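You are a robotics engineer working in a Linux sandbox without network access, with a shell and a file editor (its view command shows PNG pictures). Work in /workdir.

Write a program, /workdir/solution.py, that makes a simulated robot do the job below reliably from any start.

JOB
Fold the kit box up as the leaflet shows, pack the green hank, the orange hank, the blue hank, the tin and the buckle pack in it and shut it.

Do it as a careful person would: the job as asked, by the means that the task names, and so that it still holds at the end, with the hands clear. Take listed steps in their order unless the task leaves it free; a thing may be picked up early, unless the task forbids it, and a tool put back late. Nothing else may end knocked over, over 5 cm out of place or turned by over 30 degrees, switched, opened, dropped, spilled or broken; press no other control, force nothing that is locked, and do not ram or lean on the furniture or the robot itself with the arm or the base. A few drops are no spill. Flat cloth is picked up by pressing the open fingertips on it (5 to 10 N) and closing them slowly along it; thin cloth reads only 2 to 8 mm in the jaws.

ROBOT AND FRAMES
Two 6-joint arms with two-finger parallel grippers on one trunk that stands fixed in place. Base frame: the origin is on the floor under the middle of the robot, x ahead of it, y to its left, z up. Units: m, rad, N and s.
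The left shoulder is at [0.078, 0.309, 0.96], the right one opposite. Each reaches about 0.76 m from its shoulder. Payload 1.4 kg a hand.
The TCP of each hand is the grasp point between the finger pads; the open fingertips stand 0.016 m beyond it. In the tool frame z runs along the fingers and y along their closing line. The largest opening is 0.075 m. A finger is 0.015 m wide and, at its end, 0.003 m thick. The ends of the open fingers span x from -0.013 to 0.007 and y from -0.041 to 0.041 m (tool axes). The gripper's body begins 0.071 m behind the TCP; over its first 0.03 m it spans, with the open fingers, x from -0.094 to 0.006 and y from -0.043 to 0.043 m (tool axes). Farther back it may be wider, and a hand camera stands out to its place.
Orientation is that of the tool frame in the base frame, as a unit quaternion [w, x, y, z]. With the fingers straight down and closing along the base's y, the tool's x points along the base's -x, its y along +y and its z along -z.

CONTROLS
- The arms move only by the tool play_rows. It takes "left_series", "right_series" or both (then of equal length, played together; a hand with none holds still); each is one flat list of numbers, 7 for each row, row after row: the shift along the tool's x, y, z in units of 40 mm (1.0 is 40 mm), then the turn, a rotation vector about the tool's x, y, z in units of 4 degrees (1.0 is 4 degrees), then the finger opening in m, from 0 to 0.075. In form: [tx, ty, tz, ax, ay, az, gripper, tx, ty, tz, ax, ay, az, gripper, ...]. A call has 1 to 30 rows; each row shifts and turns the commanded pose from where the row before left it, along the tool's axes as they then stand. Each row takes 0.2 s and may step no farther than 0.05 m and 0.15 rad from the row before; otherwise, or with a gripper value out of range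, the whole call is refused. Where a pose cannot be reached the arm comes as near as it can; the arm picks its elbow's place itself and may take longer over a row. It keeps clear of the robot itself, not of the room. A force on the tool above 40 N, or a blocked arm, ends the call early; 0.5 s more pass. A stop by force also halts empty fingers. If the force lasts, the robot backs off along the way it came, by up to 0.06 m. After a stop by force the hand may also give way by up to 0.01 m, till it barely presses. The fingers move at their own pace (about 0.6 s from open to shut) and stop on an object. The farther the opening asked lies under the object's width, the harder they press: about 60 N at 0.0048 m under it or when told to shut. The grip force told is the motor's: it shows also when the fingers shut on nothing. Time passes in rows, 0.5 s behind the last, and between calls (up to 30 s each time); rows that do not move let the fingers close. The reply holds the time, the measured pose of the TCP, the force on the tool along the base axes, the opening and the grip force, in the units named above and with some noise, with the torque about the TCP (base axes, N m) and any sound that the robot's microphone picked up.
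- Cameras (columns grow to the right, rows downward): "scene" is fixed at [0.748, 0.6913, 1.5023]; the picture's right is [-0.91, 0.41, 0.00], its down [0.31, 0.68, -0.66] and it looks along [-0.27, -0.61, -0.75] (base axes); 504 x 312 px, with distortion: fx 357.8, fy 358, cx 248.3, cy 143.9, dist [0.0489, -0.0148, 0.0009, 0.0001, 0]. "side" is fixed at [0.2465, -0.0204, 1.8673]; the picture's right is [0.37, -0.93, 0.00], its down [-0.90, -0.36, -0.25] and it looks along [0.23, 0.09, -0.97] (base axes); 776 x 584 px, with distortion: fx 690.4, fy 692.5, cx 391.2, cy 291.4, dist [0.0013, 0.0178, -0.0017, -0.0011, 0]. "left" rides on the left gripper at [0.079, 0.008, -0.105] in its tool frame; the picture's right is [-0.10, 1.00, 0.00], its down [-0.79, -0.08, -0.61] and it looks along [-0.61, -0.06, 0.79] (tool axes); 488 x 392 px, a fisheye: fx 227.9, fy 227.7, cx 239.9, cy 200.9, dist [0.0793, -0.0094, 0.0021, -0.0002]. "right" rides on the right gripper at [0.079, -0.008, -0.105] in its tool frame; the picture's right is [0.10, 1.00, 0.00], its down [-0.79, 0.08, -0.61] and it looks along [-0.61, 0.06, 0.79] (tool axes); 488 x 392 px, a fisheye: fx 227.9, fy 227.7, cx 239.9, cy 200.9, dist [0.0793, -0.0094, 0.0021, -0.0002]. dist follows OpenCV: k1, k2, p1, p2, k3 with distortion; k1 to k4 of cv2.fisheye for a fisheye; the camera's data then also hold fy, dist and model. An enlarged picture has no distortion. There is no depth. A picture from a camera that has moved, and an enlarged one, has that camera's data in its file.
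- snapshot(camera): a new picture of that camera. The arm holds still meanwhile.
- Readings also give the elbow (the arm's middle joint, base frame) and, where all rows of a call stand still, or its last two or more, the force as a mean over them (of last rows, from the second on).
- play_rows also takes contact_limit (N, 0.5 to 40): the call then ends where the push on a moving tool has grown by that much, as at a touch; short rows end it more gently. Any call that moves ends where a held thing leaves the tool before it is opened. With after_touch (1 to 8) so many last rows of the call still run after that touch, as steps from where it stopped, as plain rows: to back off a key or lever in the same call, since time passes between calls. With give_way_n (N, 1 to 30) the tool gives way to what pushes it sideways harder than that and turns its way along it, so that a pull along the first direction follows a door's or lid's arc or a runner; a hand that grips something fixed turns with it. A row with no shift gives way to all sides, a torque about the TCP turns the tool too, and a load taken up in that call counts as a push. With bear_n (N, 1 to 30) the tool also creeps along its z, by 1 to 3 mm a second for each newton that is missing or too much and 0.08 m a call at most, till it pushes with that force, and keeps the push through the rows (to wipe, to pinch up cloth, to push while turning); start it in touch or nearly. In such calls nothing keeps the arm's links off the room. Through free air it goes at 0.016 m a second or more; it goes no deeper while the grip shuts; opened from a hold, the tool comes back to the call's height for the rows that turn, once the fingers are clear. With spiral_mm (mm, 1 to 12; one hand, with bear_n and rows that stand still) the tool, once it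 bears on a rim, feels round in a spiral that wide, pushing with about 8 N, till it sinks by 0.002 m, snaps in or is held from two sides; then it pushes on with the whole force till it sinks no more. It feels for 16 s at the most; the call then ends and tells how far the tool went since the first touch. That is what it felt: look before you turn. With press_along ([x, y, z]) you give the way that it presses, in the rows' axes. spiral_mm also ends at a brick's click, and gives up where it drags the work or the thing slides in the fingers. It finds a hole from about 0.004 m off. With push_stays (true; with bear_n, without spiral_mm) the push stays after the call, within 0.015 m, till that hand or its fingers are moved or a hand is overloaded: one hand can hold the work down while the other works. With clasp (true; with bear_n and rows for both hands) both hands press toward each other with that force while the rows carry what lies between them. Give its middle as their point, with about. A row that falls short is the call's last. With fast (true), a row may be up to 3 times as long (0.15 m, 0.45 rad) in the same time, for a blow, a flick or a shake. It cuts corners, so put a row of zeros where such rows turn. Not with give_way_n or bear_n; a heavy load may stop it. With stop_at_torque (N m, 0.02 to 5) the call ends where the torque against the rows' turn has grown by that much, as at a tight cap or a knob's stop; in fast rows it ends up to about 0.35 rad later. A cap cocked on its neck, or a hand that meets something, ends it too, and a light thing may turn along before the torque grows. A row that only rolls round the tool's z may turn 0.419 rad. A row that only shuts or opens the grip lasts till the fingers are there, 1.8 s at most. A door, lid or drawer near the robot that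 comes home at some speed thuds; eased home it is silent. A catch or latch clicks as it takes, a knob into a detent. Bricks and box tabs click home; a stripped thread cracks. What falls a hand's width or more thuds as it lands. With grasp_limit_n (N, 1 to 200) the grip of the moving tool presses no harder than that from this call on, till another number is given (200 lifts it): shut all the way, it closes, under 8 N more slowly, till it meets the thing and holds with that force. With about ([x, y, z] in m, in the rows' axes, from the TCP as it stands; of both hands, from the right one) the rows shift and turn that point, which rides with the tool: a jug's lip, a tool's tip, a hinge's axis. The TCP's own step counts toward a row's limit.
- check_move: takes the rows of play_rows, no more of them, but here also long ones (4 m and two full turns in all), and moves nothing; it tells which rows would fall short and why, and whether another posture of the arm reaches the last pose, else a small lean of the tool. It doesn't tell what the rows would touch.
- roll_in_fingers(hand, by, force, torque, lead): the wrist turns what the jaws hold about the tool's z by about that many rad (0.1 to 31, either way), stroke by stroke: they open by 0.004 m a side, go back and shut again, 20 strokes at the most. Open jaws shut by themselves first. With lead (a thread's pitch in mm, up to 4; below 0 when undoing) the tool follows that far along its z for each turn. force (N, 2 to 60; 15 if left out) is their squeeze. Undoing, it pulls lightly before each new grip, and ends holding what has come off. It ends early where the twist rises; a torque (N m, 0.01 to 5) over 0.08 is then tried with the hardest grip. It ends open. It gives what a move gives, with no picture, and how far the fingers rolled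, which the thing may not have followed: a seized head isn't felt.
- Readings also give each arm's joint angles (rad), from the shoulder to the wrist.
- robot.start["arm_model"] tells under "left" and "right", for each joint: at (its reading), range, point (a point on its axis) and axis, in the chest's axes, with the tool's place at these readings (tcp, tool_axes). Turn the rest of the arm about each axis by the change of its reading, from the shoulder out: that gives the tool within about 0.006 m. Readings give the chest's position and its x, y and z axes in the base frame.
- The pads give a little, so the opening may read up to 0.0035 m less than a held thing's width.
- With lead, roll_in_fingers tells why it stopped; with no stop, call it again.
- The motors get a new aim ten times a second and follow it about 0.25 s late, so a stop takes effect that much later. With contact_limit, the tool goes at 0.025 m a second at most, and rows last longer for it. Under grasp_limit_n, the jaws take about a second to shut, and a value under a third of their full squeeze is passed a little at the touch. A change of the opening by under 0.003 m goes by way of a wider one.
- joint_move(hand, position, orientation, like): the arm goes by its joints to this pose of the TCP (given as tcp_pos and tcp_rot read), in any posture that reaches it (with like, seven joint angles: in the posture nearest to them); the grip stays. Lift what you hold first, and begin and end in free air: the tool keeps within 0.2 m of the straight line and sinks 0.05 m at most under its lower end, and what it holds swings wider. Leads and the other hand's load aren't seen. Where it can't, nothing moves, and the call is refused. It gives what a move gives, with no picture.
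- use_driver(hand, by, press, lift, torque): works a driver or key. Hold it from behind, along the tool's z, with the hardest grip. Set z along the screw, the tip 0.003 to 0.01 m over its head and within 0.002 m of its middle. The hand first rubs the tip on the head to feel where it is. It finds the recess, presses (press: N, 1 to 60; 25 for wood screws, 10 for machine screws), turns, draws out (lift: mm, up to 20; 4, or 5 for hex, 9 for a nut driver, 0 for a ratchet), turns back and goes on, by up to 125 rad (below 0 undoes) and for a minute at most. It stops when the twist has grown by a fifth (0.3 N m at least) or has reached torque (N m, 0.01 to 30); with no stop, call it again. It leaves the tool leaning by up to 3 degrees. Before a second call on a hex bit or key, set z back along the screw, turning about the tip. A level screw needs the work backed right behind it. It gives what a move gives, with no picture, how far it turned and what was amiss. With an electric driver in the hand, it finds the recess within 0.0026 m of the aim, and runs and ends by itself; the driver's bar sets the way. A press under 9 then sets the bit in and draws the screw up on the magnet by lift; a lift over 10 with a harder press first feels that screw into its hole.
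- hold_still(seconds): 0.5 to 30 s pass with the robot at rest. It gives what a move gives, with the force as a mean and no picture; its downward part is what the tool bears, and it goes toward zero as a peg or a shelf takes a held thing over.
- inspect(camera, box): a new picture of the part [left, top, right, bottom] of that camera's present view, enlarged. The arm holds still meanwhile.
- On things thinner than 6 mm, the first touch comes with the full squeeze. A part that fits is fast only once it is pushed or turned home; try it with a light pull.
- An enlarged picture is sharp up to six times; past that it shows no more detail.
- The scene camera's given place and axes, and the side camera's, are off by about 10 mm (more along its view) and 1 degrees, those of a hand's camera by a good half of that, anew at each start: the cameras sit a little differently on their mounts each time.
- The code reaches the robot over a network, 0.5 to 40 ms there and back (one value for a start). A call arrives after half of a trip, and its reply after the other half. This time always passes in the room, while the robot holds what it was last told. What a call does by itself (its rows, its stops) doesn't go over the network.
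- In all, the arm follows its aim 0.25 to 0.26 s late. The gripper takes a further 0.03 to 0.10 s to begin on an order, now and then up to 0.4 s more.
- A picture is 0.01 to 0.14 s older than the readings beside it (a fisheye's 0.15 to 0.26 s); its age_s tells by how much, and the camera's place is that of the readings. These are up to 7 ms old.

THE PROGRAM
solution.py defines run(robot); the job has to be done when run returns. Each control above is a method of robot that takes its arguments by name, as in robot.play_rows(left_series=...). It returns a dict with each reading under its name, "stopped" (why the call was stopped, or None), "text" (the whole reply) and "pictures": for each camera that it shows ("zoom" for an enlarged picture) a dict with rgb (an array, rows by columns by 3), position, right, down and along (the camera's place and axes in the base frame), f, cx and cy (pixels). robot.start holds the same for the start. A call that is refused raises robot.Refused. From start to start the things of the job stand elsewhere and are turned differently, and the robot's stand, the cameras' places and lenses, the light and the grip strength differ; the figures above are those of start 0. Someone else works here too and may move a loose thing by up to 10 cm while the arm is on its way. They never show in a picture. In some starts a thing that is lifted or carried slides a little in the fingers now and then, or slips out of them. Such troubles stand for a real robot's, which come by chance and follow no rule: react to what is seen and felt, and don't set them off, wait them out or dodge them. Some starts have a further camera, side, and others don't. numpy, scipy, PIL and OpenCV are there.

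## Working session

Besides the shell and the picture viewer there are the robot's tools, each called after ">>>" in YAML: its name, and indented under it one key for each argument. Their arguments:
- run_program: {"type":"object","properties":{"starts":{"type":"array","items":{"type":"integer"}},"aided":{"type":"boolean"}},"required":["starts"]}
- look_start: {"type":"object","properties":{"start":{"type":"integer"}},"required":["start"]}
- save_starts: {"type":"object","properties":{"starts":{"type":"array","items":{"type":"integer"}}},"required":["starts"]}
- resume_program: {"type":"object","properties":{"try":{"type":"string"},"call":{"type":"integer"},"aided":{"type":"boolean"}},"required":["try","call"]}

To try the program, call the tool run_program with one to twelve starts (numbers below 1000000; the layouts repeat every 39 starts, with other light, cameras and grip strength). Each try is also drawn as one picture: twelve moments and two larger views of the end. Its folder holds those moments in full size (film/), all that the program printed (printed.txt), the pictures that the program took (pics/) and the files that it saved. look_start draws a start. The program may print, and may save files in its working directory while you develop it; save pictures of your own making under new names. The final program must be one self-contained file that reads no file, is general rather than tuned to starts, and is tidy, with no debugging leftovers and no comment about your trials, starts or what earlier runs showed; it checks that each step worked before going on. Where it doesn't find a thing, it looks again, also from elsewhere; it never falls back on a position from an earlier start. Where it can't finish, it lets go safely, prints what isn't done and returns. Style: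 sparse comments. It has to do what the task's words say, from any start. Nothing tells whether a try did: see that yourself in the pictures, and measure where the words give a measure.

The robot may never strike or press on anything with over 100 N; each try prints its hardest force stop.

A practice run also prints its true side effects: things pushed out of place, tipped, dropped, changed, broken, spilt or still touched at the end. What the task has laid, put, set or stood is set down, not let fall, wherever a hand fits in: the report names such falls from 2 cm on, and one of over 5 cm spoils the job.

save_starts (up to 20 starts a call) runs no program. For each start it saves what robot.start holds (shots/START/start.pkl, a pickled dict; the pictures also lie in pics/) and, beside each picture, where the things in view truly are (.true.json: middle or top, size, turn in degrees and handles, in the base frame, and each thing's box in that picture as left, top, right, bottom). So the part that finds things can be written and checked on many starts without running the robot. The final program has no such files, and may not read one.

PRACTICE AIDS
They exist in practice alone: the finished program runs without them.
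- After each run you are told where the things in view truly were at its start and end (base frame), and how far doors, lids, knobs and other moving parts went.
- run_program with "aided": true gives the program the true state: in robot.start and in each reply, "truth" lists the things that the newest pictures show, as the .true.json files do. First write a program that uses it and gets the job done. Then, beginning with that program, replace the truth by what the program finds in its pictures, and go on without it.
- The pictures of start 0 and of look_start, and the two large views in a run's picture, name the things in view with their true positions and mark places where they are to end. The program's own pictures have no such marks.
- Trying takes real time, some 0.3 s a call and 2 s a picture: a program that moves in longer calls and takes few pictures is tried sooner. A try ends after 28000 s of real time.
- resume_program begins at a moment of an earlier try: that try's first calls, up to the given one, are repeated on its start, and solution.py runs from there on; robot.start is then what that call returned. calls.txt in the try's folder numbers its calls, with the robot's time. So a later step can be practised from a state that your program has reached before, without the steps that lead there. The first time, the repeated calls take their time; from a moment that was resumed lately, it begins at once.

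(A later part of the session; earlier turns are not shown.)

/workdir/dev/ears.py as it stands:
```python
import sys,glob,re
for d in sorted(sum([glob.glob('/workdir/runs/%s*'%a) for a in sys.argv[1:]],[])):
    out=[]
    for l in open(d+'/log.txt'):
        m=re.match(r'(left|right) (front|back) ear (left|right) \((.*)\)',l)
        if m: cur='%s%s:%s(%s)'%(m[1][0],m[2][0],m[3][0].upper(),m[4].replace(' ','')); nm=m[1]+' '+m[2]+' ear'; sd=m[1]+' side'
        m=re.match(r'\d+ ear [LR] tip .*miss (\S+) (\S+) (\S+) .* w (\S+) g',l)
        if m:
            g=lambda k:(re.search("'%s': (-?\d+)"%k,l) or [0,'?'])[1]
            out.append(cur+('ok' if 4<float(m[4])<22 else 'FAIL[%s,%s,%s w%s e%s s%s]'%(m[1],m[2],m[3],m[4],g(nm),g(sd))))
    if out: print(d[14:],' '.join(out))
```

>>> run_program:
  starts: [1,6,17,36]
  aided: true

```text
start 1: the program ran to its end; ended at 818 s after 449 calls; force stops 0; side effects: none; picture: runs/092_start1/film.png
truly, at the start (base frame, m): kit box middle [0.514, 0.044, 0.741], turned 19.0 degrees; green hank middle [0.577, -0.301, 0.75], turned -21.0 degrees; kit box inside top [0.514, 0.045, 0.743], turned 19.0 degrees; orange hank middle [0.432, -0.267, 0.75], turned 51.0 degrees; blue hank middle [0.351, 0.372, 0.75], turned -178.0 degrees; tin middle [0.638, -0.233, 0.749], turned -93.0 degrees; buckle pack middle [0.565, 0.406, 0.749], turned -170.0 degrees; kit box left lid wing middle [0.332, 0.207, 0.741], turned to 0.0 degrees (shut 90.0, open 0.0); kit box left back ear middle [0.358, 0.103, 0.741], turned to 0.0 degrees (shut 90.0, open 0.0); kit box left front ear middle [0.429, -0.1, 0.741], turned to -0.0 degrees (shut 90.0, open 0.0); kit box left side middle [0.393, 0.001, 0.741], turned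 to 0.0 degrees (shut 90.0, open 0.0); kit box lid middle [0.444, 0.243, 0.741], turned to 0.0 degrees (shut 90.0, open 0.0); kit box back wall middle [0.478, 0.146, 0.741], turned to -0.0 degrees (shut 90.0, open 0.0); kit box lid flap middle [0.411, 0.336, 0.741], turned to 0.0 degrees (shut 90.0, open 0.0); kit box front wall middle [0.55, -0.058, 0.741], turned to -0.0 degrees (shut 90.0, open 0.0); kit box wall top middle [0.56, -0.087, 0.741], turned to -0.0 degrees (shut 90.0, open 0.0)
truly, at the end (base frame, m): kit box middle [0.383, -0.173, 0.741], turned 4.0 degrees; green hank middle [0.312, -0.174, 0.753], turned 95.0 degrees; kit box inside top [0.383, -0.171, 0.743], turned 4.0 degrees; orange hank middle [0.351, -0.163, 0.753], turned 97.0 degrees; blue hank middle [0.389, -0.159, 0.753], turned 86.0 degrees; tin middle [0.441, -0.182, 0.752], turned -41.0 degrees; buckle pack middle [0.441, -0.127, 0.752], turned -179.0 degrees; kit box wall top middle [0.389, -0.251, 0.795], turned to 85.3 degrees (shut 90.0, open 0.0); kit box front wall middle [0.389, -0.255, 0.768], turned to 89.5 degrees (shut 90.0, open 0.0); kit box inner wall middle [0.389, -0.248, 0.769], turned to 93.9 degrees (shut 90.0, open 0.0); kit box left side middle [0.281, -0.18, 0.768], turned to 88.9 degrees (shut 90.0, open 0.0); kit box lid flap middle [0.375, -0.06, 0.94], turned to 56.6 degrees (shut 90.0, open 0.0); kit box left lid wing middle [0.278, -0.073, 0.855], turned to 88.1 degrees (shut 90.0, open 0.0); kit box left back ear middle [0.305, -0.103, 0.769], turned to 95.4 degrees (shut 90.0, open 0.0); kit box right side middle [0.485, -0.166, 0.768], turned to 89.5 degrees (shut 90.0, open 0.0); kit box lid middle [0.374, -0.046, 0.851], turned to 48.9 degrees (shut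 90.0, open 0.0)
truly, parts that move: kit box left lid wing turns from 90 (shut) to 0 (open) degrees: 0 at the start, 0 to 172 on the way, 88.1 at the end; kit box left back ear turns from 90 (shut) to 0 (open) degrees: 0 at the start, -71.7 to 172 on the way, 95.4 at the end; kit box left front ear turns from 90 (shut) to 0 (open) degrees: -0 at the start, -71.8 to 172 on the way, 89.8 at the end; kit box left side turns from 90 (shut) to 0 (open) degrees: 0 at the start, 0 to 159 on the way, 88.9 at the end; kit box lid turns from 90 (shut) to 0 (open) degrees: 0 at the start, -5.7 to 86.6 on the way, 48.9 at the end; kit box back wall turns from 90 (shut) to 0 (open) degrees: -0 at the start, -1.1 to 90.6 on the way, 32.2 at the end; kit box lid flap turns from 90 (shut) to 0 (open) degrees: 0 at the start, 0 to 98.8 on the way, 56.6 at the end; kit box front wall turns from 90 (shut) to 0 (open) degrees: -0 at the start, -2 to 91 on the way, 89.5 at the end

start 6: the program ran to its end; ended at 1032 s after 551 calls; force stops 5, the hardest at 40 N; side effects: none; picture: runs/092_start6/film.png
truly, at the start (base frame, m): kit box middle [0.299, 0.002, 0.741], turned 163.0 degrees; green hank middle [0.329, -0.424, 0.75], turned -4.0 degrees; kit box inside top [0.299, 0.0, 0.743], turned 163.0 degrees; orange hank middle [0.521, -0.23, 0.75], turned 163.0 degrees; blue hank middle [0.322, 0.381, 0.75], turned 47.0 degrees; tin middle [0.344, -0.364, 0.749], turned -163.0 degrees; buckle pack middle [0.428, 0.278, 0.749], turned 98.0 degrees; kit box lid middle [0.238, -0.201, 0.741], turned to -0.0 degrees (shut 90.0, open 0.0); kit box back wall middle [0.268, -0.102, 0.741], turned to -0.0 degrees (shut 90.0, open 0.0); kit box front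 wall middle [0.33, 0.105, 0.741], turned to -0.0 degrees (shut 90.0, open 0.0); kit box left lid wing middle [0.35, -0.238, 0.741], turned to 0.0 degrees (shut 90.0, open 0.0); kit box wall top middle [0.339, 0.134, 0.741], turned to -0.0 degrees (shut 90.0, open 0.0); kit box right side middle [0.176, 0.039, 0.741], turned to -0.0 degrees (shut 90.0, open 0.0); kit box right front ear middle [0.208, 0.141, 0.741], turned to -0.0 degrees (shut 90.0, open 0.0); kit box left back ear middle [0.391, -0.138, 0.741], turned to 0.0 degrees (shut 90.0, open 0.0); kit box lid flap middle [0.21, -0.295, 0.741], turned to 0.0 degrees (shut 90.0, open 0.0)
truly, at the end (base frame, m): kit box middle [0.399, 0.137, 0.741], turned -176.0 degrees; green hank middle [0.422, 0.144, 0.753], turned 97.0 degrees; kit box inside top [0.399, 0.135, 0.743], turned -176.0 degrees; orange hank middle [0.388, 0.135, 0.753], turned -87.0 degrees; blue hank middle [0.466, 0.143, 0.753], turned -93.0 degrees; tin middle [0.329, 0.181, 0.752], turned -34.0 degrees; buckle pack middle [0.328, 0.106, 0.752], turned 95.0 degrees; kit box wall top middle [0.394, 0.215, 0.795], turned to 86.3 degrees (shut 90.0, open 0.0); kit box right front ear middle [0.322, 0.21, 0.769], turned to 89.6 degrees (shut 90.0, open 0.0); kit box front wall middle [0.394, 0.218, 0.768], turned to 89.5 degrees (shut 90.0, open 0.0); kit box inner wall middle [0.394, 0.211, 0.769], turned to 92.9 degrees (shut 90.0, open 0.0); kit box right side middle [0.298, 0.13, 0.768], turned to 89.0 degrees (shut 90.0, open 0.0); kit box lid flap middle [0.412, -0.058, 0.909], turned to 58.5 degrees (shut 90.0, open 0.0); cord end fuser plug middle [0.23, 0.553, 0.83], turned 180.0 degrees; kit box left side middle [0.501, 0.143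, 0.768], turned to 90.0 degrees (shut 90.0, open 0.0); kit box right back ear middle [0.332, 0.056, 0.769], turned to 94.5 degrees (shut 90.0, open 0.0)
truly, parts that move: kit box lid turns from 90 (shut) to 0 (open) degrees: -0 at the start, -7.8 to 86.8 on the way, 45.3 at the end; kit box back wall turns from 90 (shut) to 0 (open) degrees: -0 at the start, -0.7 to 90.5 on the way, 35 at the end; kit box front wall turns from 90 (shut) to 0 (open) degrees: -0 at the start, -0.6 to 90.9 on the way, 89.5 at the end; kit box left lid wing turns from 90 (shut) to 0 (open) degrees: 0 at the start, 0 to 172 on the way, 100.4 at the end; kit box wall top turns from 90 (shut) to 0 (open) degrees: -0 at the start, -7.3 to 98.9 on the way, 86.3 at the end; kit box right side turns from 90 (shut) to 0 (open) degrees: -0 at the start, -0 to 155.9 on the way, 89 at the end; kit box right front ear turns from 90 (shut) to 0 (open) degrees: -0 at the start, -60.2 to 172 on the way, 89.6 at the end; kit box left back ear turns from 90 (shut) to 0 (open) degrees: 0 at the start, -73.2 to 172 on the way, 94.2 at the end

start 17: the program ran to its end; ended at 1089 s after 669 calls; force stops 2, the hardest at 40 N; side effects: none; picture: runs/092_start17/film.png
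truly, at the start (base frame, m): kit box middle [0.358, -0.15, 0.741], turned 8.0 degrees; green hank middle [0.253, -0.466, 0.75], turned -125.0 degrees; kit box inside top [0.358, -0.148, 0.743], turned 8.0 degrees; orange hank middle [0.479, -0.39, 0.75], turned -123.0 degrees; blue hank middle [0.31, 0.288, 0.75], turned 178.0 degrees; tin middle [0.399, -0.418, 0.749], turned 11.0 degrees; buckle pack middle [0.261, 0.403, 0.749], turned 30.0 degrees; cord end fuser plug middle [0.23, 0.553, 0.83], turned 180.0 degrees; kit box left front ear middle [0.247, -0.275, 0.741], turned to -0.0 degrees (shut 90.0, open 0.0); kit box front wall middle [0.374, -0.257, 0.741], turned to -0.0 degrees (shut 90.0, open 0.0); kit box wall top middle [0.378, -0.287, 0.741], turned to -0.0 degrees (shut 90.0, open 0.0); kit box inner wall middle [0.383, -0.316, 0.741], turned to -0.0 degrees (shut 90.0, open 0.0); kit box left side middle [0.231, -0.169, 0.741], turned to 0.0 degrees (shut 90.0, open 0.0); kit box lid flap middle [0.313, 0.157, 0.741], turned to 0.0 degrees (shut 90.0, open 0.0); kit box right front ear middle [0.501, -0.238, 0.741], turned to -0.0 degrees (shut 90.0, open 0.0); kit box left back ear middle [0.216, -0.062, 0.741], turned to 0.0 degrees (shut 90.0, open 0.0)
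truly, at the end (base frame, m): kit box middle [0.432, -0.094, 0.741], turned 1.0 degrees; green hank middle [0.354, -0.097, 0.753], turned -90.0 degrees; kit box inside top [0.432, -0.092, 0.743], turned 1.0 degrees; orange hank middle [0.401, -0.098, 0.753], turned -89.0 degrees; blue hank middle [0.433, -0.096, 0.753], turned 88.0 degrees; tin middle [0.49, -0.128, 0.761], turned 123.0 degrees; buckle pack middle [0.485, -0.082, 0.752], turned 77.0 degrees; kit box lid flap middle [0.429, 0.193, 0.808], turned to 56.4 degrees (shut 90.0, open 0.0); kit box wall top middle [0.433, -0.173, 0.795], turned to 84.3 degrees (shut 90.0, open 0.0); kit box front wall middle [0.433, -0.176, 0.768], turned to 89.5 degrees (shut 90.0, open 0.0); kit box inner wall middle [0.433, -0.169, 0.769], turned to 94.9 degrees (shut 90.0, open 0.0); kit box left lid wing middle [0.333, 0.11, 0.785], turned to 90.1 degrees (shut 90.0, open 0.0); cord end fuser plug middle [0.23, 0.553, 0.83], turned 180.0 degrees; kit box lid middle [0.43, 0.114, 0.764], turned to 17.1 degrees (shut 90.0, open 0.0); kit box left side middle [0.33, -0.095, 0.768], turned to 88.9 degrees (shut 90.0, open 0.0); kit box right lid wing middle [0.523, 0.112, 0.784], turned to 100.8 degrees (shut 90.0, open 0.0)
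truly, parts that move: kit box left front ear turns from 90 (shut) to 0 (open) degrees: -0 at the start, -28.1 to 172 on the way, 89.7 at the end; kit box front wall turns from 90 (shut) to 0 (open) degrees: -0 at the start, -1.3 to 90.7 on the way, 89.5 at the end; kit box wall top turns from 90 (shut) to 0 (open) degrees: -0 at the start, -0 to 86.6 on the way, 84.3 at the end; kit box inner wall turns from 90 (shut) to 0 (open) degrees: -0 at the start, -0 to 127 on the way, 94.9 at the end; kit box left side turns from 90 (shut) to 0 (open) degrees: 0 at the start, 0 to 148.4 on the way, 88.9 at the end; kit box lid flap turns from 90 (shut) to 0 (open) degrees: 0 at the start, 0 to 101 on the way, 56.4 at the end; kit box right front ear turns from 90 (shut) to 0 (open) degrees: -0 at the start, -34 to 172 on the way, 89.9 at the end; kit box left back ear turns from 90 (shut) to 0 (open) degrees: 0 at the start, -28.5 to 172 on the way, 63 at the end

start 36: the program ran to its end; ended at 997 s after 530 calls; force stops 0; side effects: none; picture: runs/092_start36/film.png
truly, at the start (base frame, m): kit box middle [0.485, 0.112, 0.741], turned 144.0 degrees; green hank middle [0.313, -0.373, 0.75], turned 164.0 degrees; kit box inside top [0.484, 0.111, 0.743], turned 144.0 degrees; orange hank middle [0.327, -0.281, 0.75], turned -55.0 degrees; blue hank middle [0.352, 0.331, 0.75], turned -174.0 degrees; tin middle [0.512, -0.319, 0.749], turned 2.0 degrees; buckle pack middle [0.499, 0.42, 0.749], turned -85.0 degrees; kit box lid flap middle [0.302, -0.138, 0.741], turned to 0.0 degrees (shut 90.0, open 0.0); kit box right back ear middle [0.318, 0.101, 0.741], turned to 0.0 degrees (shut 90.0, open 0.0); kit box right side middle [0.381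, 0.188, 0.741], turned to 0.0 degrees (shut 90.0, open 0.0); kit box lid middle [0.36, -0.058, 0.741], turned to 0.0 degrees (shut 90.0, open 0.0); kit box right lid wing middle [0.263, 0.008, 0.741], turned to 0.0 degrees (shut 90.0, open 0.0); kit box left lid wing middle [0.453, -0.13, 0.741], turned to 0.0 degrees (shut 90.0, open 0.0); kit box right front ear middle [0.445, 0.275, 0.741], turned to -0.0 degrees (shut 90.0, open 0.0); kit box back wall middle [0.421, 0.025, 0.741], turned to -0.0 degrees (shut 90.0, open 0.0); kit box left back ear middle [0.524, -0.05, 0.741], turned to 0.0 degrees (shut 90.0, open 0.0)
truly, at the end (base frame, m): kit box middle [0.415, 0.066, 0.741], turned 180.0 degrees; green hank middle [0.399, 0.066, 0.753], turned -83.0 degrees; kit box inside top [0.415, 0.064, 0.743], turned 180.0 degrees; orange hank middle [0.433, 0.065, 0.753], turned -84.0 degrees; blue hank middle [0.487, 0.093, 0.753], turned 108.0 degrees; tin middle [0.351, 0.118, 0.752], turned 93.0 degrees; buckle pack middle [0.339, 0.072, 0.752], turned 79.0 degrees; kit box wall top middle [0.415, 0.144, 0.795], turned to 82.2 degrees (shut 90.0, open 0.0); kit box front wall middle [0.415, 0.147, 0.768], turned to 89.5 degrees (shut 90.0, open 0.0); kit box lid flap middle [0.415, -0.093, 0.919], turned to -52.0 degrees (shut 90.0, open 0.0); kit box inner wall middle [0.415, 0.14, 0.769], turned to 97.0 degrees (shut 90.0, open 0.0); kit box right lid wing middle [0.298, -0.075, 0.833], turned to -9.4 degrees (shut 90.0, open 0.0); kit box right side middle [0.313, 0.066, 0.768], turned to 88.7 degrees (shut 90.0, open 0.0); kit box lid middle [0.415, -0.071, 0.83], turned to 74.5 degrees (shut 90.0, open 0.0); cord end fuser plug middle [0.33, 0.603,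 0.83], turned 180.0 degrees; kit box left side middle [0.517, 0.066, 0.768], turned to 88.7 degrees (shut 90.0, open 0.0)
truly, parts that move: kit box lid flap turns from 90 (shut) to 0 (open) degrees: 0 at the start, -110.4 to 99.1 on the way, -52 at the end; kit box right back ear turns from 90 (shut) to 0 (open) degrees: 0 at the start, -68.7 to 172 on the way, 116 at the end; kit box right side turns from 90 (shut) to 0 (open) degrees: 0 at the start, 0 to 159 on the way, 88.7 at the end; kit box lid turns from 90 (shut) to 0 (open) degrees: 0 at the start, -7.7 to 127.8 on the way, 74.5 at the end; kit box right lid wing turns from 90 (shut) to 0 (open) degrees: 0 at the start, -67.2 to 172 on the way, -9.4 at the end; kit box left lid wing turns from 90 (shut) to 0 (open) degrees: 0 at the start, 0 to 172 on the way, 101 at the end; kit box right front ear turns from 90 (shut) to 0 (open) degrees: -0 at the start, -72.2 to 172 on the way, 89.9 at the end; kit box back wall turns from 90 (shut) to 0 (open) degrees: -0 at the start, -2.2 to 40.7 on the way, 40.7 at the end
```

```bash
cd /workdir; python3 dev/sm.py 092 | cut -c1-1500; python3 dev/ears.py 092 2>/dev/null
```

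```text
092_start1 bent[sss]54#34 rs[Ssso]122#69 ls[sso]172#95 lfe[tw]205#112 rfe[tw]230#126 lbe[tw]263#145 rbe[tw]293#162 lifte[L]316#172 <TROUBLE close the front wall no way to reach the front wall with both hands@316> tray[SR]358#193 <stop@389  row 12 (left hand): the held thing left the tool> lw[sSso]422#223 rw[sso]467#244 flap[sso]512#265 raise[U]532#275 gh[p]558#289 oh[p]576#301 bh[p]598#315 tin[p]619#327 bp[p]641#340 tin[p]676#365 tin[p]714#393 packe[]717#396 <GAVE UP could not shut the lid@797> SDDSSS end 818 

092_start17 bent[sss]53#34 rs[Sssoo]132#74 <stop@164  row 10 (right hand):  40 N > ls[sSso]199#109 lfe[tw]224#123 rfe[tw]253#140 lbe[tw]289#160 rbe[tw]320#177 lifte[L]342#187 tray[oR]396#213 lw[Ssso]458#242 <stop@484 WHY ['right hand out of reach, approached as far as the arm can: row 1> <TROUBLE raise the right wing an arm fell short of its aim@484> <stop@484 WHY ['right hand out of reach, approached as far as the arm can: row 5> rw[sso]525#276 flap[sso]570#297 <stop@601  row 5 (right hand):  40 N > raise[UUU]629#325 gh[p]654#340 oh[p]674#353 bh[pp]703#369 tin[p]724#382 bp[p]745#394 tin[p]778#419 tin[p]811#445 tin[p]845#471 tin[p]878#496 tin[p]918#524 <TROUBLE pack the things the tin was not found@918> tin[p]1006#605 tin[p]1044#634 tin[p]1080#663 <GAVE UP could not pack the things@1080>  end 1089 

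092_start36 bent[ssss]66#40 ls[SSsso]144#85 rs[sssso]219#124 lfe[tw]251#143 rfe[tw]279#159 lbe[tw]316#179 rbe[tw]346#196 lifte[L]369#206 tray[RRRR]474#256 <TROUBLE raise the left wing no way to reach the left wing@474> lw[SsssSssSo]598#314 rw[so]633#329 flap[sso]677#350 raise[U]697#360 gh[p]723#373 oh[pp]752#389 bh[p]774#404 tin[p]796#418 bp[p]818#431 packe[]824#436 <TROUBLE shut the lid the box is not as expected@865> <TROUBLE shut the lid the box is not as expected@946> <GAVE UP could not shut the lid@990> SDSDDSD end 997 

092_start6 bent[sss]54#34 ls[Ssso]119#70 <stop@143  row 10 (right hand):  40 N > rs[sso]182#103 lfe[tw]215#120 rfe[tw]241#134 lbe[tw]276#154 rbe[ttw]323#182 lifte[L]346#192 <stop@369  row 1 (left hand):  40 N > <stop@399  row 14 (left hand):  40 N > tray[RRRRR]456#248 <stop@463  row 5 (right hand):  40 N > <stop@484  row 13 (right hand):  40 N > lw[ssso]531#286 <TROUBLE raise the right wing no way to reach the right wing@531> <stop@570 WHY ["right hand out of reach, approached as far as the arm can: row 1> <TROUBLE raise the right wing an arm fell short of its aim@570> <stop@570 WHY ['left hand out of reach, approached as far as the arm can: row 9 > <TROUBLE raise the right wing an arm fell short of its aim@570> <stop@570 WHY ["right hand out of reach, approached as far as the arm can: row 1> <TROUBLE raise the right wing an arm fell short of its aim@570> <stop@570 WHY ['left hand out of reach, approached as far as the arm can: row 9 > <TROUBLE raise the right wing an arm fell short of its aim@570> rw[Sssoo]692#364 flap[so]724#379 raise[U]745#389 gh[p]770#403 oh[p]790#415 bh[p]812#427 tin[p]835#442 bp[p]855#454 packe[]858#457 <stop@866  row 16 (right hand): the held thing left the tool> <GAVE UP could not shut the lid@1025> DSDDDSSD end 1032 

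092_start1 lf:R(1,18,0)ok rf:R(1,18,0)ok lb:L(-1,18,0)ok rb:L(1,18,-10)ok
092_start17 lf:R(1,18,0)ok rf:R(1,18,0)ok lb:L(-1,18,0)ok rb:L(1,18,-28)FAIL[-2,-2,-4 w22.7 e172 s92]
092_start36 lf:L(1,18,0)ok rf:L(-1,18,0)ok lb:R(1,18,20)ok rb:R(1,18,0)ok
092_start6 lf:L(1,18,0)ok rf:L(-1,18,0)ok lb:R(-1,18,10)ok rb:R(1,0,-10)ok
```

```bash
cd /workdir; python3 dev/cl.py 092_start1/ 716 800 | cut -c1-250; python3 dev/cl.py 092_start6 857 935 | cut -c1-250;  python3 dev/cl.py 092_start36 823 870 | cut -c1-250
```

```text
/workdir/runs/092_start1/
717 KEEP packed L tip -102 400 214 miss 2 -0 1 F 2 -0 -0 w 74.6 g 0 R tip 7 5 143 miss 0 0 1 F -5 -2 -2 w 75.1 g 0 {} @437,-0.089,-1,0
slide left 0.23698297646888952 ('left side', 0, 1, 0) [ 0.41 -0.04 0. ]
726 slid L tip -127 39 30 miss 0 1 3 F 3 -6 -2 w 2.2 g 37 {T=86} @411,-0.051,-2,0
 look 125 left 0.96 {T=85 I=104 Rs=89} [409 -43 -1]
728 placed L tip -100 3 87 miss -1 -1 1 F -1 1 -3 w 40.0 g 0 {} @411,-0.051,-2,0
lid right 0.14 0 0.45 0
738 hold L tip -2 294 88 miss 1 2 2 F 0 0 2 w 0.1 g 29 R tip -1 -77 53 miss 1 -1 4 F -4 -6 20 w 0.1 g 0 {} @411,-0.051,-2,0
744 pushed L tip -0 20 111 miss 0 6 -4 F 0 1 4 w 0.1 g 29 R tip -1 -77 53 miss 1 -1 4 F -3 -5 18 w 0.1 g 0 {lid=48} @411,-0.051,-2,0
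747 lower 154 L tip 0 18 85 miss -0 6 -3 F 1 -0 4 w 0.1 g 29 R tip -1 -136 109 miss 1 1 1 F -0 1 -2 w 0.1 g 0 {lid=64 B=91} @411,-0.051,-2,0
750 in L tip 1 21 83 miss -1 3 -0 F 1 1 4 w 0.1 g 29 R tip -2 -63 94 miss 2 3 2 F 0 -4 2 w 0.1 g 0 {lid=73 flap=81 B=86} @411,-0.048,-2,0
752 tucked 174 L tip -1 19 61 miss 1 -1 6 F 0 -0 5 w 0.1 g 29 R tip -0 -52 71 miss 0 -10 -3 F -3 -1 2 w 0.1 g 0 {lid=84 flap=49 B=90} @41,-0.044,-2,0
758 pressed 179 L tip -1 20 56 miss 1 -3 -1 F 1 0 13 w 0.1 g 29 R tip -2 -129 89 miss 2 -1 1 F 1 0 -3 w 0.1 g 0 {lid=87 flap=30 Rbe=90 Lbe=90} @41,-0.044,-2,0
decide [(0.45), (0.61), (0.64)]
 look 128 right 0.84 {B=47 lid=51 flap=48} [408 -39 -1]
764 done L tip -80 359 215 miss 2 -1 -1 F 4 -0 2 w 0.1 g 28 R tip 11 -94 152 miss 2 -3 2 F -5 -3 -1 w 74.9 g 0 {flap=45} @41,-0.046,-2,0
lid right 0.14 0 0.34 0
 look 129 left 0.93 {flap=46} [409 -40 -1]
773 hold L tip -0 104 210 miss -0 2 0 F -5 1 -2 w 0.1 g 28 R tip -1 -77 54 miss 1 -1 3 F 0 -5 19 w 0.0 g 0 {lid=50} @41,-0.046,-2,0
777 pushed L tip -2 45 137 miss 2 -20 -30 F -2 13 16 w 0.1 g 29 R tip -1 -77 54 miss 1 -1 3 F -1 -4 18 w 0.0 g 0 {lid=60 Lw=89} @41,-0.046,-2,0
780 lower 150 L tip 1 20 90 miss -1 3 -8 F 0 2 4 w 0.1 g 29 R tip -1 -137 109 miss 1 2 1 F -0 0 -2 w 0.0 g 0 {B=63 Rbe=98 Lbe=101} @41,-0.106,-1,0
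783 in L tip 1 22 87 miss -1 1 -5 F -0 2 6 w 0.1 g 29 R tip -2 -55 107 miss 2 -2 -0 F 0 -4 1 w 0.0 g 0 {flap=47 Rbe=95 Lbe=98} @41,-0.106,-1,0
786 tucked 158 L tip 1 26 77 miss -1 -8 -10 F -2 6 11 w 0.1 g 29 R tip -0 -51 77 miss 0 -11 -9 F -2 -2 3 w 0.0 g 0 {flap=85 Rbe=98 Lbe=100} @41,-0.107,-1,0
791 pressed 233 L tip -22 46 9 miss 22 -29 46 F 1 0 1 w 0.1 g 29 R tip -0 -129 91 miss 0 -1 -1 F -0 1 -2 w 0.0 g 0 {B=48 Lbe=96 lid=50 Rbe=95} @407,-0.128,0,0
decide [(0.29), (0.75), (0.49)]
 look 131 right 0.94 {F=43 T=80 B=59 lid=46 flap=60 Lw=87 Rs=91} [413 -96 -2]
797 done L tip -92 414 215 miss 2 -1 -1 F 3 -0 1 w 0.1 g 29 R tip 4 -33 151 miss 4 -1 3 F -5 -2 -1 w 75.1 g 0 {flap=57 lid=47} @411,-0.135,-3,0
slide left 0.2321044323323517 ('left side', 0, 1, 0) [ 0.41 -0.04 0. ]
 look 132 left 0.77 {F=41 B=85 lid=37 flap=72} [379 -156 4]
slide right 0.1829817531110043 ('left side', 0, -1, 0) [ 0.41 -0.04 0. ]
 look 133 right 0.67 {F=76 Lfe=119 Rs=87} [381 -156 5]
slide right 0.00883215467204812 ('left side', 0, -1, 0) [ 0.41 -0.04 0. ]
 look 134 right 0.73 {T=82 I=125 B=74 lid=8 Lfe=133 Rfe=72 Rw=120} [381 -155 5]
GAVE UP could not shut the lid
/workdir/runs/092_start6
858 KEEP packed L tip -16 -2 144 miss 3 2 0 F 4 -2 -1 w 74.4 g 0 R tip 16 374 215 miss -1 -2 -1 F -2 -0 1 w 52.0 g 0 {} @392,0.037,172,0
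lid left 0.15 0 0.43 0
 look 135 right 0.83 {T=68 Rbe=115} [386 48 174]
 look 136 left 0.84 {lid=-2 Lw=100} [387 49 174]
866 hold L tip -1 -76 53 miss 1 -2 4 F -1 -5 18 w 0.2 g 0 R tip 8 301 82 miss -6 -1 3 F -1 1 0 w 2.5 g 24 {flap=47 I=92 lid=-3} @375,0.037,175,0
WHY ['', 'stopped in row 16 (right hand): the held thing left the tool; the commanded pose is now the measured one']
stopped 
870 stop L tip -0 -75 58 miss -0 -0 -0 F 0 -1 2 w 0.2 g 0 R tip 10 183 154 miss -0 0 -0 F -6 -1 1 w 0.2 g 2 {} @375,0.035,175,0
decide [(0.13), (0.53), (0.53)]
 look 137 left 0.86 {T=66 I=95 B=6 flap=63 Rbe=113} [369 48 176]
882 done L tip -33 -91 152 miss 0 -1 2 F 6 -1 -0 w 74.6 g 0 R tip 12 369 217 miss -1 1 -2 F 1 1 -1 w 19.7 g 0 {flap=60} @375,0.035,175,0
slide left 0.1998061349712768 ('right side', 0, -1, 0) [0.395 0.04 2.985]
 look 138 left 0.85 {T=64 I=100} [368 47 176]
892 slid L tip 74 -6 31 miss -1 1 2 F -0 1 -2 w 2.2 g 36 {T=87 B=8} @398,0.028,170,0
 look 139 left 0.97 {Rs=89} [395 39 172]
894 placed L tip 101 -3 88 miss -0 1 0 F -0 0 -2 w 40.3 g 0 {} @398,0.028,170,0
lid left 0.5 -30 0.58 -30
 look 140 right 0.76 {T=69 I=78} [394 40 172]
lid left 0.33 -30 0.48 -30
 look 141 right 0.77 {F=88 T=71 I=67} [394 40 172]
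 look 142 left 0.91 {B=8 flap=61 Rbe=111} [394 40 172]
904 hold L tip -28 -76 52 miss -2 -2 5 F -2 -6 18 w 0.0 g 29 R tip -29 323 74 miss -1 0 1 F -1 -1 0 w 0.0 g 11 {} @398,0.028,170,0
910 pushed L tip -28 -76 52 miss -2 -2 5 F -1 -5 19 w 0.0 g 29 R tip -31 17 112 miss 1 8 -5 F -1 -0 4 w 0.0 g 12 {lid=49} @398,0.027,170,0
914 lower 155 L tip -31 -136 110 miss 1 1 -0 F -5 -1 -1 w 0.0 g 29 R tip -32 15 85 miss 2 8 -3 F -2 0 3 w 0.0 g 11 {lid=66 B=90} @398,0.027,170,0
916 in L tip -29 -63 93 miss -1 2 1 F 3 -4 2 w 0.0 g 29 R tip -31 21 81 miss 1 3 1 F 0 2 3 w 0.0 g 11 {flap=78 lid=74 Lbe=90 B=86} @396,0.024,170,0
918 tucked 174 L tip -29 -49 73 miss -1 -13 -5 F 0 -1 2 w 0.0 g 29 R tip -30 17 62 miss 0 2 5 F 2 4 5 w 0.0 g 12 {lid=84 flap=48} @395,0.021,170,0
924 pressed 177 L tip -30 -131 88 miss 0 1 2 F -1 -0 -1 w 0.0 g 28 R tip -31 18 58 miss 1 -1 -3 F 0 -0 14 w 0.0 g 12 {lid=87 flap=27 B=90} @395,0.021,170,0
decide [(0.59), (0.63), (0.65)]
 look 143 left 0.78 {B=50 lid=50 flap=48} [391 34 172]
930 done L tip -12 -95 152 miss -2 -2 2 F 5 -2 -0 w 74.8 g 0 R tip 7 360 217 miss 1 -1 -2 F -4 -1 3 w 0.0 g 12 {flap=46 lid=51} @396,0.022,170,0
lid left 0.41 -30 0.48 -30
 look 145 left 0.91 {Rs=91} [391 34 172]
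/workdir/runs/092_start36
824 KEEP packed L tip 77 -260 216 miss -1 -2 -1 F -3 1 2 w 74.6 g 0 R tip 29 -10 153 miss 2 8 -11 F -1 -1 2 w 74.9 g 0 {} @412,0.048,-180,0
slide left 0.1668805783580033 ('right side', 0, -1, 0) [0.41 0.04 3.142]
833 slid L tip 117 16 31 miss 1 1 2 F 1 -4 -1 w 2.4 g 35 {} @399,0.027,178,0
 look 137 left 0.75 {T=82 Ls=86 Rs=94} [410 43 180]
835 placed L tip 98 2 86 miss 2 -0 2 F 0 0 -1 w 40.2 g 0 {} @399,0.027,178,0
lid left 0.18 0 0.36 0
 look 139 left 0.90 {Ls=90 Rs=91} [412 44 181]
845 hold L tip 1 -68 46 miss -1 -10 11 F 0 -0 12 w 0.2 g 13 R tip 3 291 91 miss 1 2 -1 F -1 -1 0 w 2.6 g 25 {flap=43} @398,0.03,178,0
851 pushed L tip 11 -85 23 miss -11 7 34 F -1 -2 6 w 0.2 g 13 R tip -1 -1 139 miss 1 27 -32 F 3 1 9 w 2.7 g 22 {flap=-82 lid=128} @401,0.075,178,0
854 lower 145 L tip -0 -134 110 miss 0 -1 0 F -0 0 -2 w 0.2 g 13 R tip -3 -13 121 miss 3 36 -39 F -2 -4 10 w 2.7 g 22 {flap=-99 Rw=118 Lw=135} @403,0.063,178,0
857 in L tip -0 -44 111 miss 0 -11 -0 F -1 -0 1 w 0.2 g 13 R tip -3 -12 120 miss 3 36 -38 F -1 -3 8 w 2.7 g 22 {} @403,0.062,178,0
860 tucked 149 L tip -2 -45 74 miss 2 -17 -6 F 0 2 2 w 0.2 g 14 R tip -4 -18 114 miss 4 37 -47 F 2 -1 14 w 2.8 g 22 {flap=-104 Lw=138} @403,0.062,178,0
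865 pressed 152 L tip 0 -127 88 miss -0 -3 2 F -0 1 -3 w 0.2 g 14 R tip -5 -20 108 miss 5 37 -53 F 3 -0 21 w 3.1 g 25 {flap=-110 T=83 I=96 Lw=150 Rw=116} @403,0.062,178,0
decide [(-2.94), (-2.12), (-3.0)]
 look 140 left 0.48 {B=50 lid=40 flap=60} [412 44 181]
TROUBLE shut the lid the box is not as expected
 look 141 right 0.90 {T=69 B=14 lid=74 flap=-16 Lbe=100 Rs=89 Rw=93} [359 -190 178]
slide right 0.16370147191934273 ('right side', 0, 1, 0) [0.41 0.04 3.142]
 look 142 right 0.79 {T=66} [358 -190 178]
```

```bash
cd /workdir; for r in 074 084; do for d in runs/${r}*; do grep -hE "^[0-9]+ (hold|pushed|lower|in|tucked|pressed|done) " $d/log.txt | sed -E "s/stops so far[^{]*//; s/'(front wall|wall top|inner wall|(left|right) (side|front ear|back ear))': -?[0-9]+,? ?//g; s/\| w [0-9.]+ g [0-9]+//g; s/\| //g" | cut -c1-230; done; done; python3 dev/cl.py 092_start1/ 490 515 | cut -c1-200
```

```text
701 hold L tip -4 309 91 miss 3 0 0 F -0 1 1  R tip -3 -76 53 miss 3 -2 4 F 3 -5 18  {'lid flap': 44, 'lid': -2, 'left lid wing': 89} [(0.42, -0.06, 4.0, 0)]
707 pushed L tip -2 21 110 miss 2 4 -3 F -0 2 4  R tip -3 -76 53 miss 3 -2 4 F 3 -4 19  {'lid': 47, 'lid flap': 63, 'right lid wing': 96, 'left lid wing': 89, 'back wall': 91} [(0.42, -0.06, 4.0, 0)]
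711 lower L tip -3 18 85 miss 3 5 -3 F 1 1 4  R tip -4 -136 108 miss 4 1 2 F -0 0 -2  {'lid': 64, 'lid flap': 63, 'back wall': 91, 'right lid wing': 96, 'left lid wing': 89, } [(0.42, -0.06, 4.0, 0)]
714 in L tip -2 20 84 miss 2 4 -2 F -0 1 4  R tip -3 -60 94 miss 3 -0 2 F 2 -3 2  {'lid flap': 105, 'lid': 66, 'back wall': 89, 'right lid wing': 96, 'left lid wing': 89, } [(0.42, -0.059, 4.0, 0)]
716 tucked L tip -6 23 55 miss 6 -4 13 F 0 2 4  R tip -3 -52 71 miss 3 -10 -3 F -2 0 2  {'lid': 93, 'lid flap': 87, 'back wall': 88, } [(0.417, -0.052, 4.0, 0)]
721 pressed L tip -7 23 49 miss 7 -6 5 F 1 0 13  R tip -2 -129 89 miss 2 -1 1 F 0 0 -2  {'lid': 94, 'back wall': 88, 'lid flap': 86, 'right lid wing': 96} [(0.417, -0.052, 4.0, 0)]
724 done L tip 1 19 123 miss -1 -1 2 F -0 1 -2  R tip -1 -129 89 miss 1 -1 1 F 0 1 -2  {'lid': 94, 'lid flap': 86, 'back wall': 88, 'right lid wing': 96, } [(0.417, -0.052, 4.0, 0)]
701 hold L tip -1 293 87 miss -0 -0 1 F 2 1 2  R tip -1 -76 53 miss 1 -2 4 F -2 -4 20  {'lid flap': 65, 'lid': -2, 'right lid wing': 101} [(0.393, -0.052, 2.0, 0)]
706 pushed L tip 1 20 111 miss -1 6 -4 F 2 0 4  R tip -1 -76 53 miss 1 -2 4 F -1 -5 18  {'lid': 46, 'lid flap': 65, 'right lid wing': 101, 'left lid wing': 91, 'back wall': 91} [(0.393, -0.052, 2.0, 0)]
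710 lower 153 L tip 2 18 87 miss -2 6 -5 F 0 2 5  R tip 0 -133 109 miss -0 -2 1 F -0 0 -3  {'lid': 62, 'lid flap': 65, 'back wall': 91, 'right lid wing': 101, 'left lid wing': 91, } [(0.393, -0.052, 2.0, 0)]
713 in L tip 2 20 85 miss -2 3 -3 F -0 1 5  R tip -1 -62 94 miss 1 2 5 F -1 -4 2  {'lid flap': 101, 'lid': 68, 'back wall': 87, 'right lid wing': 101, 'left lid wing': 91, } [(0.393, -0.052, 2.0, 0)]
715 tucked 176 L tip 2 20 59 miss -2 -1 8 F 1 1 4  R tip 1 -55 69 miss -1 -7 -1 F 0 -1 2  {'lid': 89, 'lid flap': 90, 'back wall': 87, 'right lid wing': 100, } [(0.392, -0.046, 2.0, 0)]
720 pressed 183 L tip 2 20 51 miss -2 -3 4 F -1 1 13  R tip 2 -129 87 miss -2 -1 3 F 1 -1 -1  {'lid': 94, 'back wall': 88, 'right lid wing': 100, 'lid flap': 85, } [(0.392, -0.046, 2.0, 0)]
726 done L tip -61 374 215 miss 2 0 -0 F 4 -0 2  R tip 10 -93 148 miss 1 -1 6 F -5 -2 -2  {'lid flap': 85, 'lid': 95, 'right lid wing': 100, 'left lid wing': 91} [(0.392, -0.046, 2.0, 0)]
/workdir/runs/092_start1/
493 after L tip 1 308 83 miss -0 1 -0 F 3 -1 -2 w 74.5 g 0 {flap=28} @423,-0.077,-5,0
 look 94 right 0.89 {Rw=101} [423 -70 -4]
overfold flap 92 left 0.08 0 [ 0. 0. -1.] 1
510 over 97 L tip -1 284 32 miss 1 9 -1 F -3 5 -2 w 0.0 g 0 R tip -6 159 1 miss 7 1 2 F -0 -1 20 w 0.5 g 0 {flap=99} @423,-0.078,-5,0
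 look 96 left 0.90 {flap=55} [424 -71 -4]
512 after L tip 0 342 56 miss -0 -1 1 F -0 -0 -2 w 0.0 g 0 {flap=56} @423,-0.078,-5,0
512 KEEP flap L tip 0 342 56 miss -0 -1 1 F -0 -0 -2 w 0.0 g 0 R tip -7 159 1 miss 7 1 2 F -1 -2 21 w 0.5 g 0 {} @423,-0.078,-5,0
raise left (-1, 1, -25)
```

```bash
cd /workdir; python3 dev/cl.py 092_start17 700 850 'keep|KEEP|look|carried|hank' | cut -c1-150 | head -40; python3 dev/cl.py 092_start1/ 600 720 'keep|KEEP|look|carried' | cut -c1-150 | head -32
```

```text
/workdir/runs/092_start17
700 down L tip 15 -4 20 miss -1 4 -16 F 3 -6 10 w 29.8 g 18 {} @413,-0.093,3,0
pack tin right 0.11 (0, 1, 0, 0, 0, 0) 0.21 ((60, -32), 90, 1, np.int64(0), 0)
spot tin 0.69 [ 0.391 -0.417] 0
711 grip R tip -32 -324 -1 miss 3 1 3 F 1 0 2 w 40.0 g 19 {} @413,-0.093,3,0
721 down R tip 59 -32 2 miss 1 0 2 F 3 3 6 w 40.0 g 19 {} @413,-0.093,3,0
pack buckle pack left 2.68 (0, 1, 15, 0, -15, 12) 2.35 ((60, 29), 70, 1, np.int64(15), 0)
spot buckle pack 1.01 [0.249 0.419] 15
733 grip L tip -129 520 7 miss 3 -0 2 F -3 -1 4 w 37.9 g 21 {} @414,-0.094,3,0
742 down L tip 62 23 25 miss -2 6 -21 F 0 -0 10 w 37.8 g 20 {} @418,-0.094,2,1
spot buckle pack 0.87 [ 0.47 -0.079] 165
in tray buckle pack [56. 14. 12.] [29.804 24.175]
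spot tin 0.42 [ 0.288 -0.163] 0
spot buckle pack 0.88 [ 0.472 -0.071] 78
in tray buckle pack [58. 22. 12.] [23.073 29.208]
spot tin 0.41 [ 0.288 -0.165] 0
spot tin 0.85 [ 0.471 -0.123] 0
pack tin right 1.1 (120, 1, 0, 0, 0, -12) 0.15 ((60, -32), 90, 1, np.int64(0), 0)
spot tin 0.95 [ 0.469 -0.123] 0
768 grip R tip 55 -30 12 miss -0 0 0 F -1 -0 3 w 40.0 g 20 {} @423,-0.093,0,0
775 down R tip 60 -34 14 miss 1 2 -10 F 2 2 10 w 40.0 g 20 {} @423,-0.093,0,0
spot buckle pack 0.93 [ 0.473 -0.072] 75
in tray buckle pack [58. 22. 12.] [24.115 29.772]
spot tin 0.43 [ 0.473 -0.136] 0
spot buckle pack 0.87 [ 0.473 -0.071] 75
in tray buckle pack [58. 22. 12.] [24.204 29.819]
spot tin 0.51 [ 0.477 -0.133] 0
spot tin 0.82 [ 0.471 -0.127] 0
pack tin right 0.33 (120, 1, 0, 0, 0, 0) 0.15 ((60, -32), 90, 1, np.int64(0), 0)
spot tin 0.93 [ 0.471 -0.127] 0
802 grip R tip 55 -35 4 miss 1 -0 1 F -3 -1 1 w 39.9 g 19 {} @423,-0.093,0,0
808 down R tip 58 -32 3 miss 2 -0 1 F -4 -0 5 w 39.9 g 19 {} @423,-0.093,0,0
spot buckle pack 0.95 [ 0.472 -0.071] 69
in tray buckle pack [54. 22. 12.] [26.026 30.683]
spot tin 0.46 [ 0.328 -0.207] 0
spot buckle pack 0.91 [ 0.474 -0.071] 69
in tray buckle pack [56. 22. 12.] [26.068 30.701]
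spot tin 0.44 [0.304 0.025] 0
spot tin 0.85 [ 0.473 -0.125] 0
pack tin right 1.44 (60, 1, -15, 0, 0, -12) 0.16 ((60, -32), 90, 1, np.int64(-15), 0)
/workdir/runs/092_start1/
607 grip R tip 222 -130 3 miss -0 1 -1 F 6 2 1 w 40.2 g 0 {} @419,-0.08,-6,0
617 down R tip 59 -33 5 miss 1 1 -1 F 1 -1 7 w 0.0 g 34 {} @419,-0.08,-6,0
pack buckle pack left 1.08 (0, 1, -28, 0, 0, 0) 0.7 ((60, 29), 360, 1, np.int64(-28), 0)
spot buckle pack 0.91 [0.557 0.417] 12
628 grip L tip 91 501 3 miss 2 0 -1 F -3 -1 2 w 35.6 g 7 {} @425,-0.079,-6,0
638 down L tip 59 29 4 miss 1 -0 -0 F 3 -3 6 w 35.4 g 18 {} @425,-0.079,-6,0
spot green hank 1.05 [ 0.355 -0.072] 87
in tray green hank [-70. -6. 13.] [15.262 46.864]
spot orange hank 0.99 [ 0.395 -0.068] 90
in tray orange hank [-30.  2. 13.] [17.654 47.466]
spot blue hank 0.99 [ 0.433 -0.068] 78
in tray blue hank [ 8. 5. 13.] [19.902 47.921]
spot buckle pack 0.88 [ 0.491 -0.046] 174
in tray buckle pack [64. 31. 12.] [26.443 18.647]
spot tin 0.34 [ 0.317 -0.182] 0
spot green hank 0.96 [ 0.354 -0.072] 87
in tray green hank [-70. -6. 13.] [15.304 46.876]
spot orange hank 1.01 [ 0.392 -0.068] 87
in tray orange hank [-32.  1. 13.] [15.304 46.876]
spot blue hank 1.02 [ 0.43 -0.068] 78
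in tray blue hank [ 6. 4. 13.] [19.861 47.914]
spot buckle pack 0.92 [ 0.486 -0.046] 174
in tray buckle pack [60. 31. 12.] [26.428 18.623]
spot tin 0.42 [0.316 0.048] 0
spot tin 0.65 [ 0.643 -0.225] 0
pack tin right 1.48 (30, 1, -40, 0, 0, 0) 0.59 ((60, -32), 90, 1, np.int64(-40), 0)
spot tin 0.72 [ 0.631 -0.225] 0
664 grip R tip 219 -134 3 miss -0 -2 -1 F -3 -0 4 w 39.9 g 0 {} @425,-0.079,-6,0
673 down R tip 63 -29 9 miss -3 -3 -5 F -0 -0 8 w 0.0 g 28 {} @425,-0.079,-6,0
spot green hank 0.94 [ 0.357 -0.077] 90
in tray green hank [-72. -5. 13.] [16.111 47.091]
```

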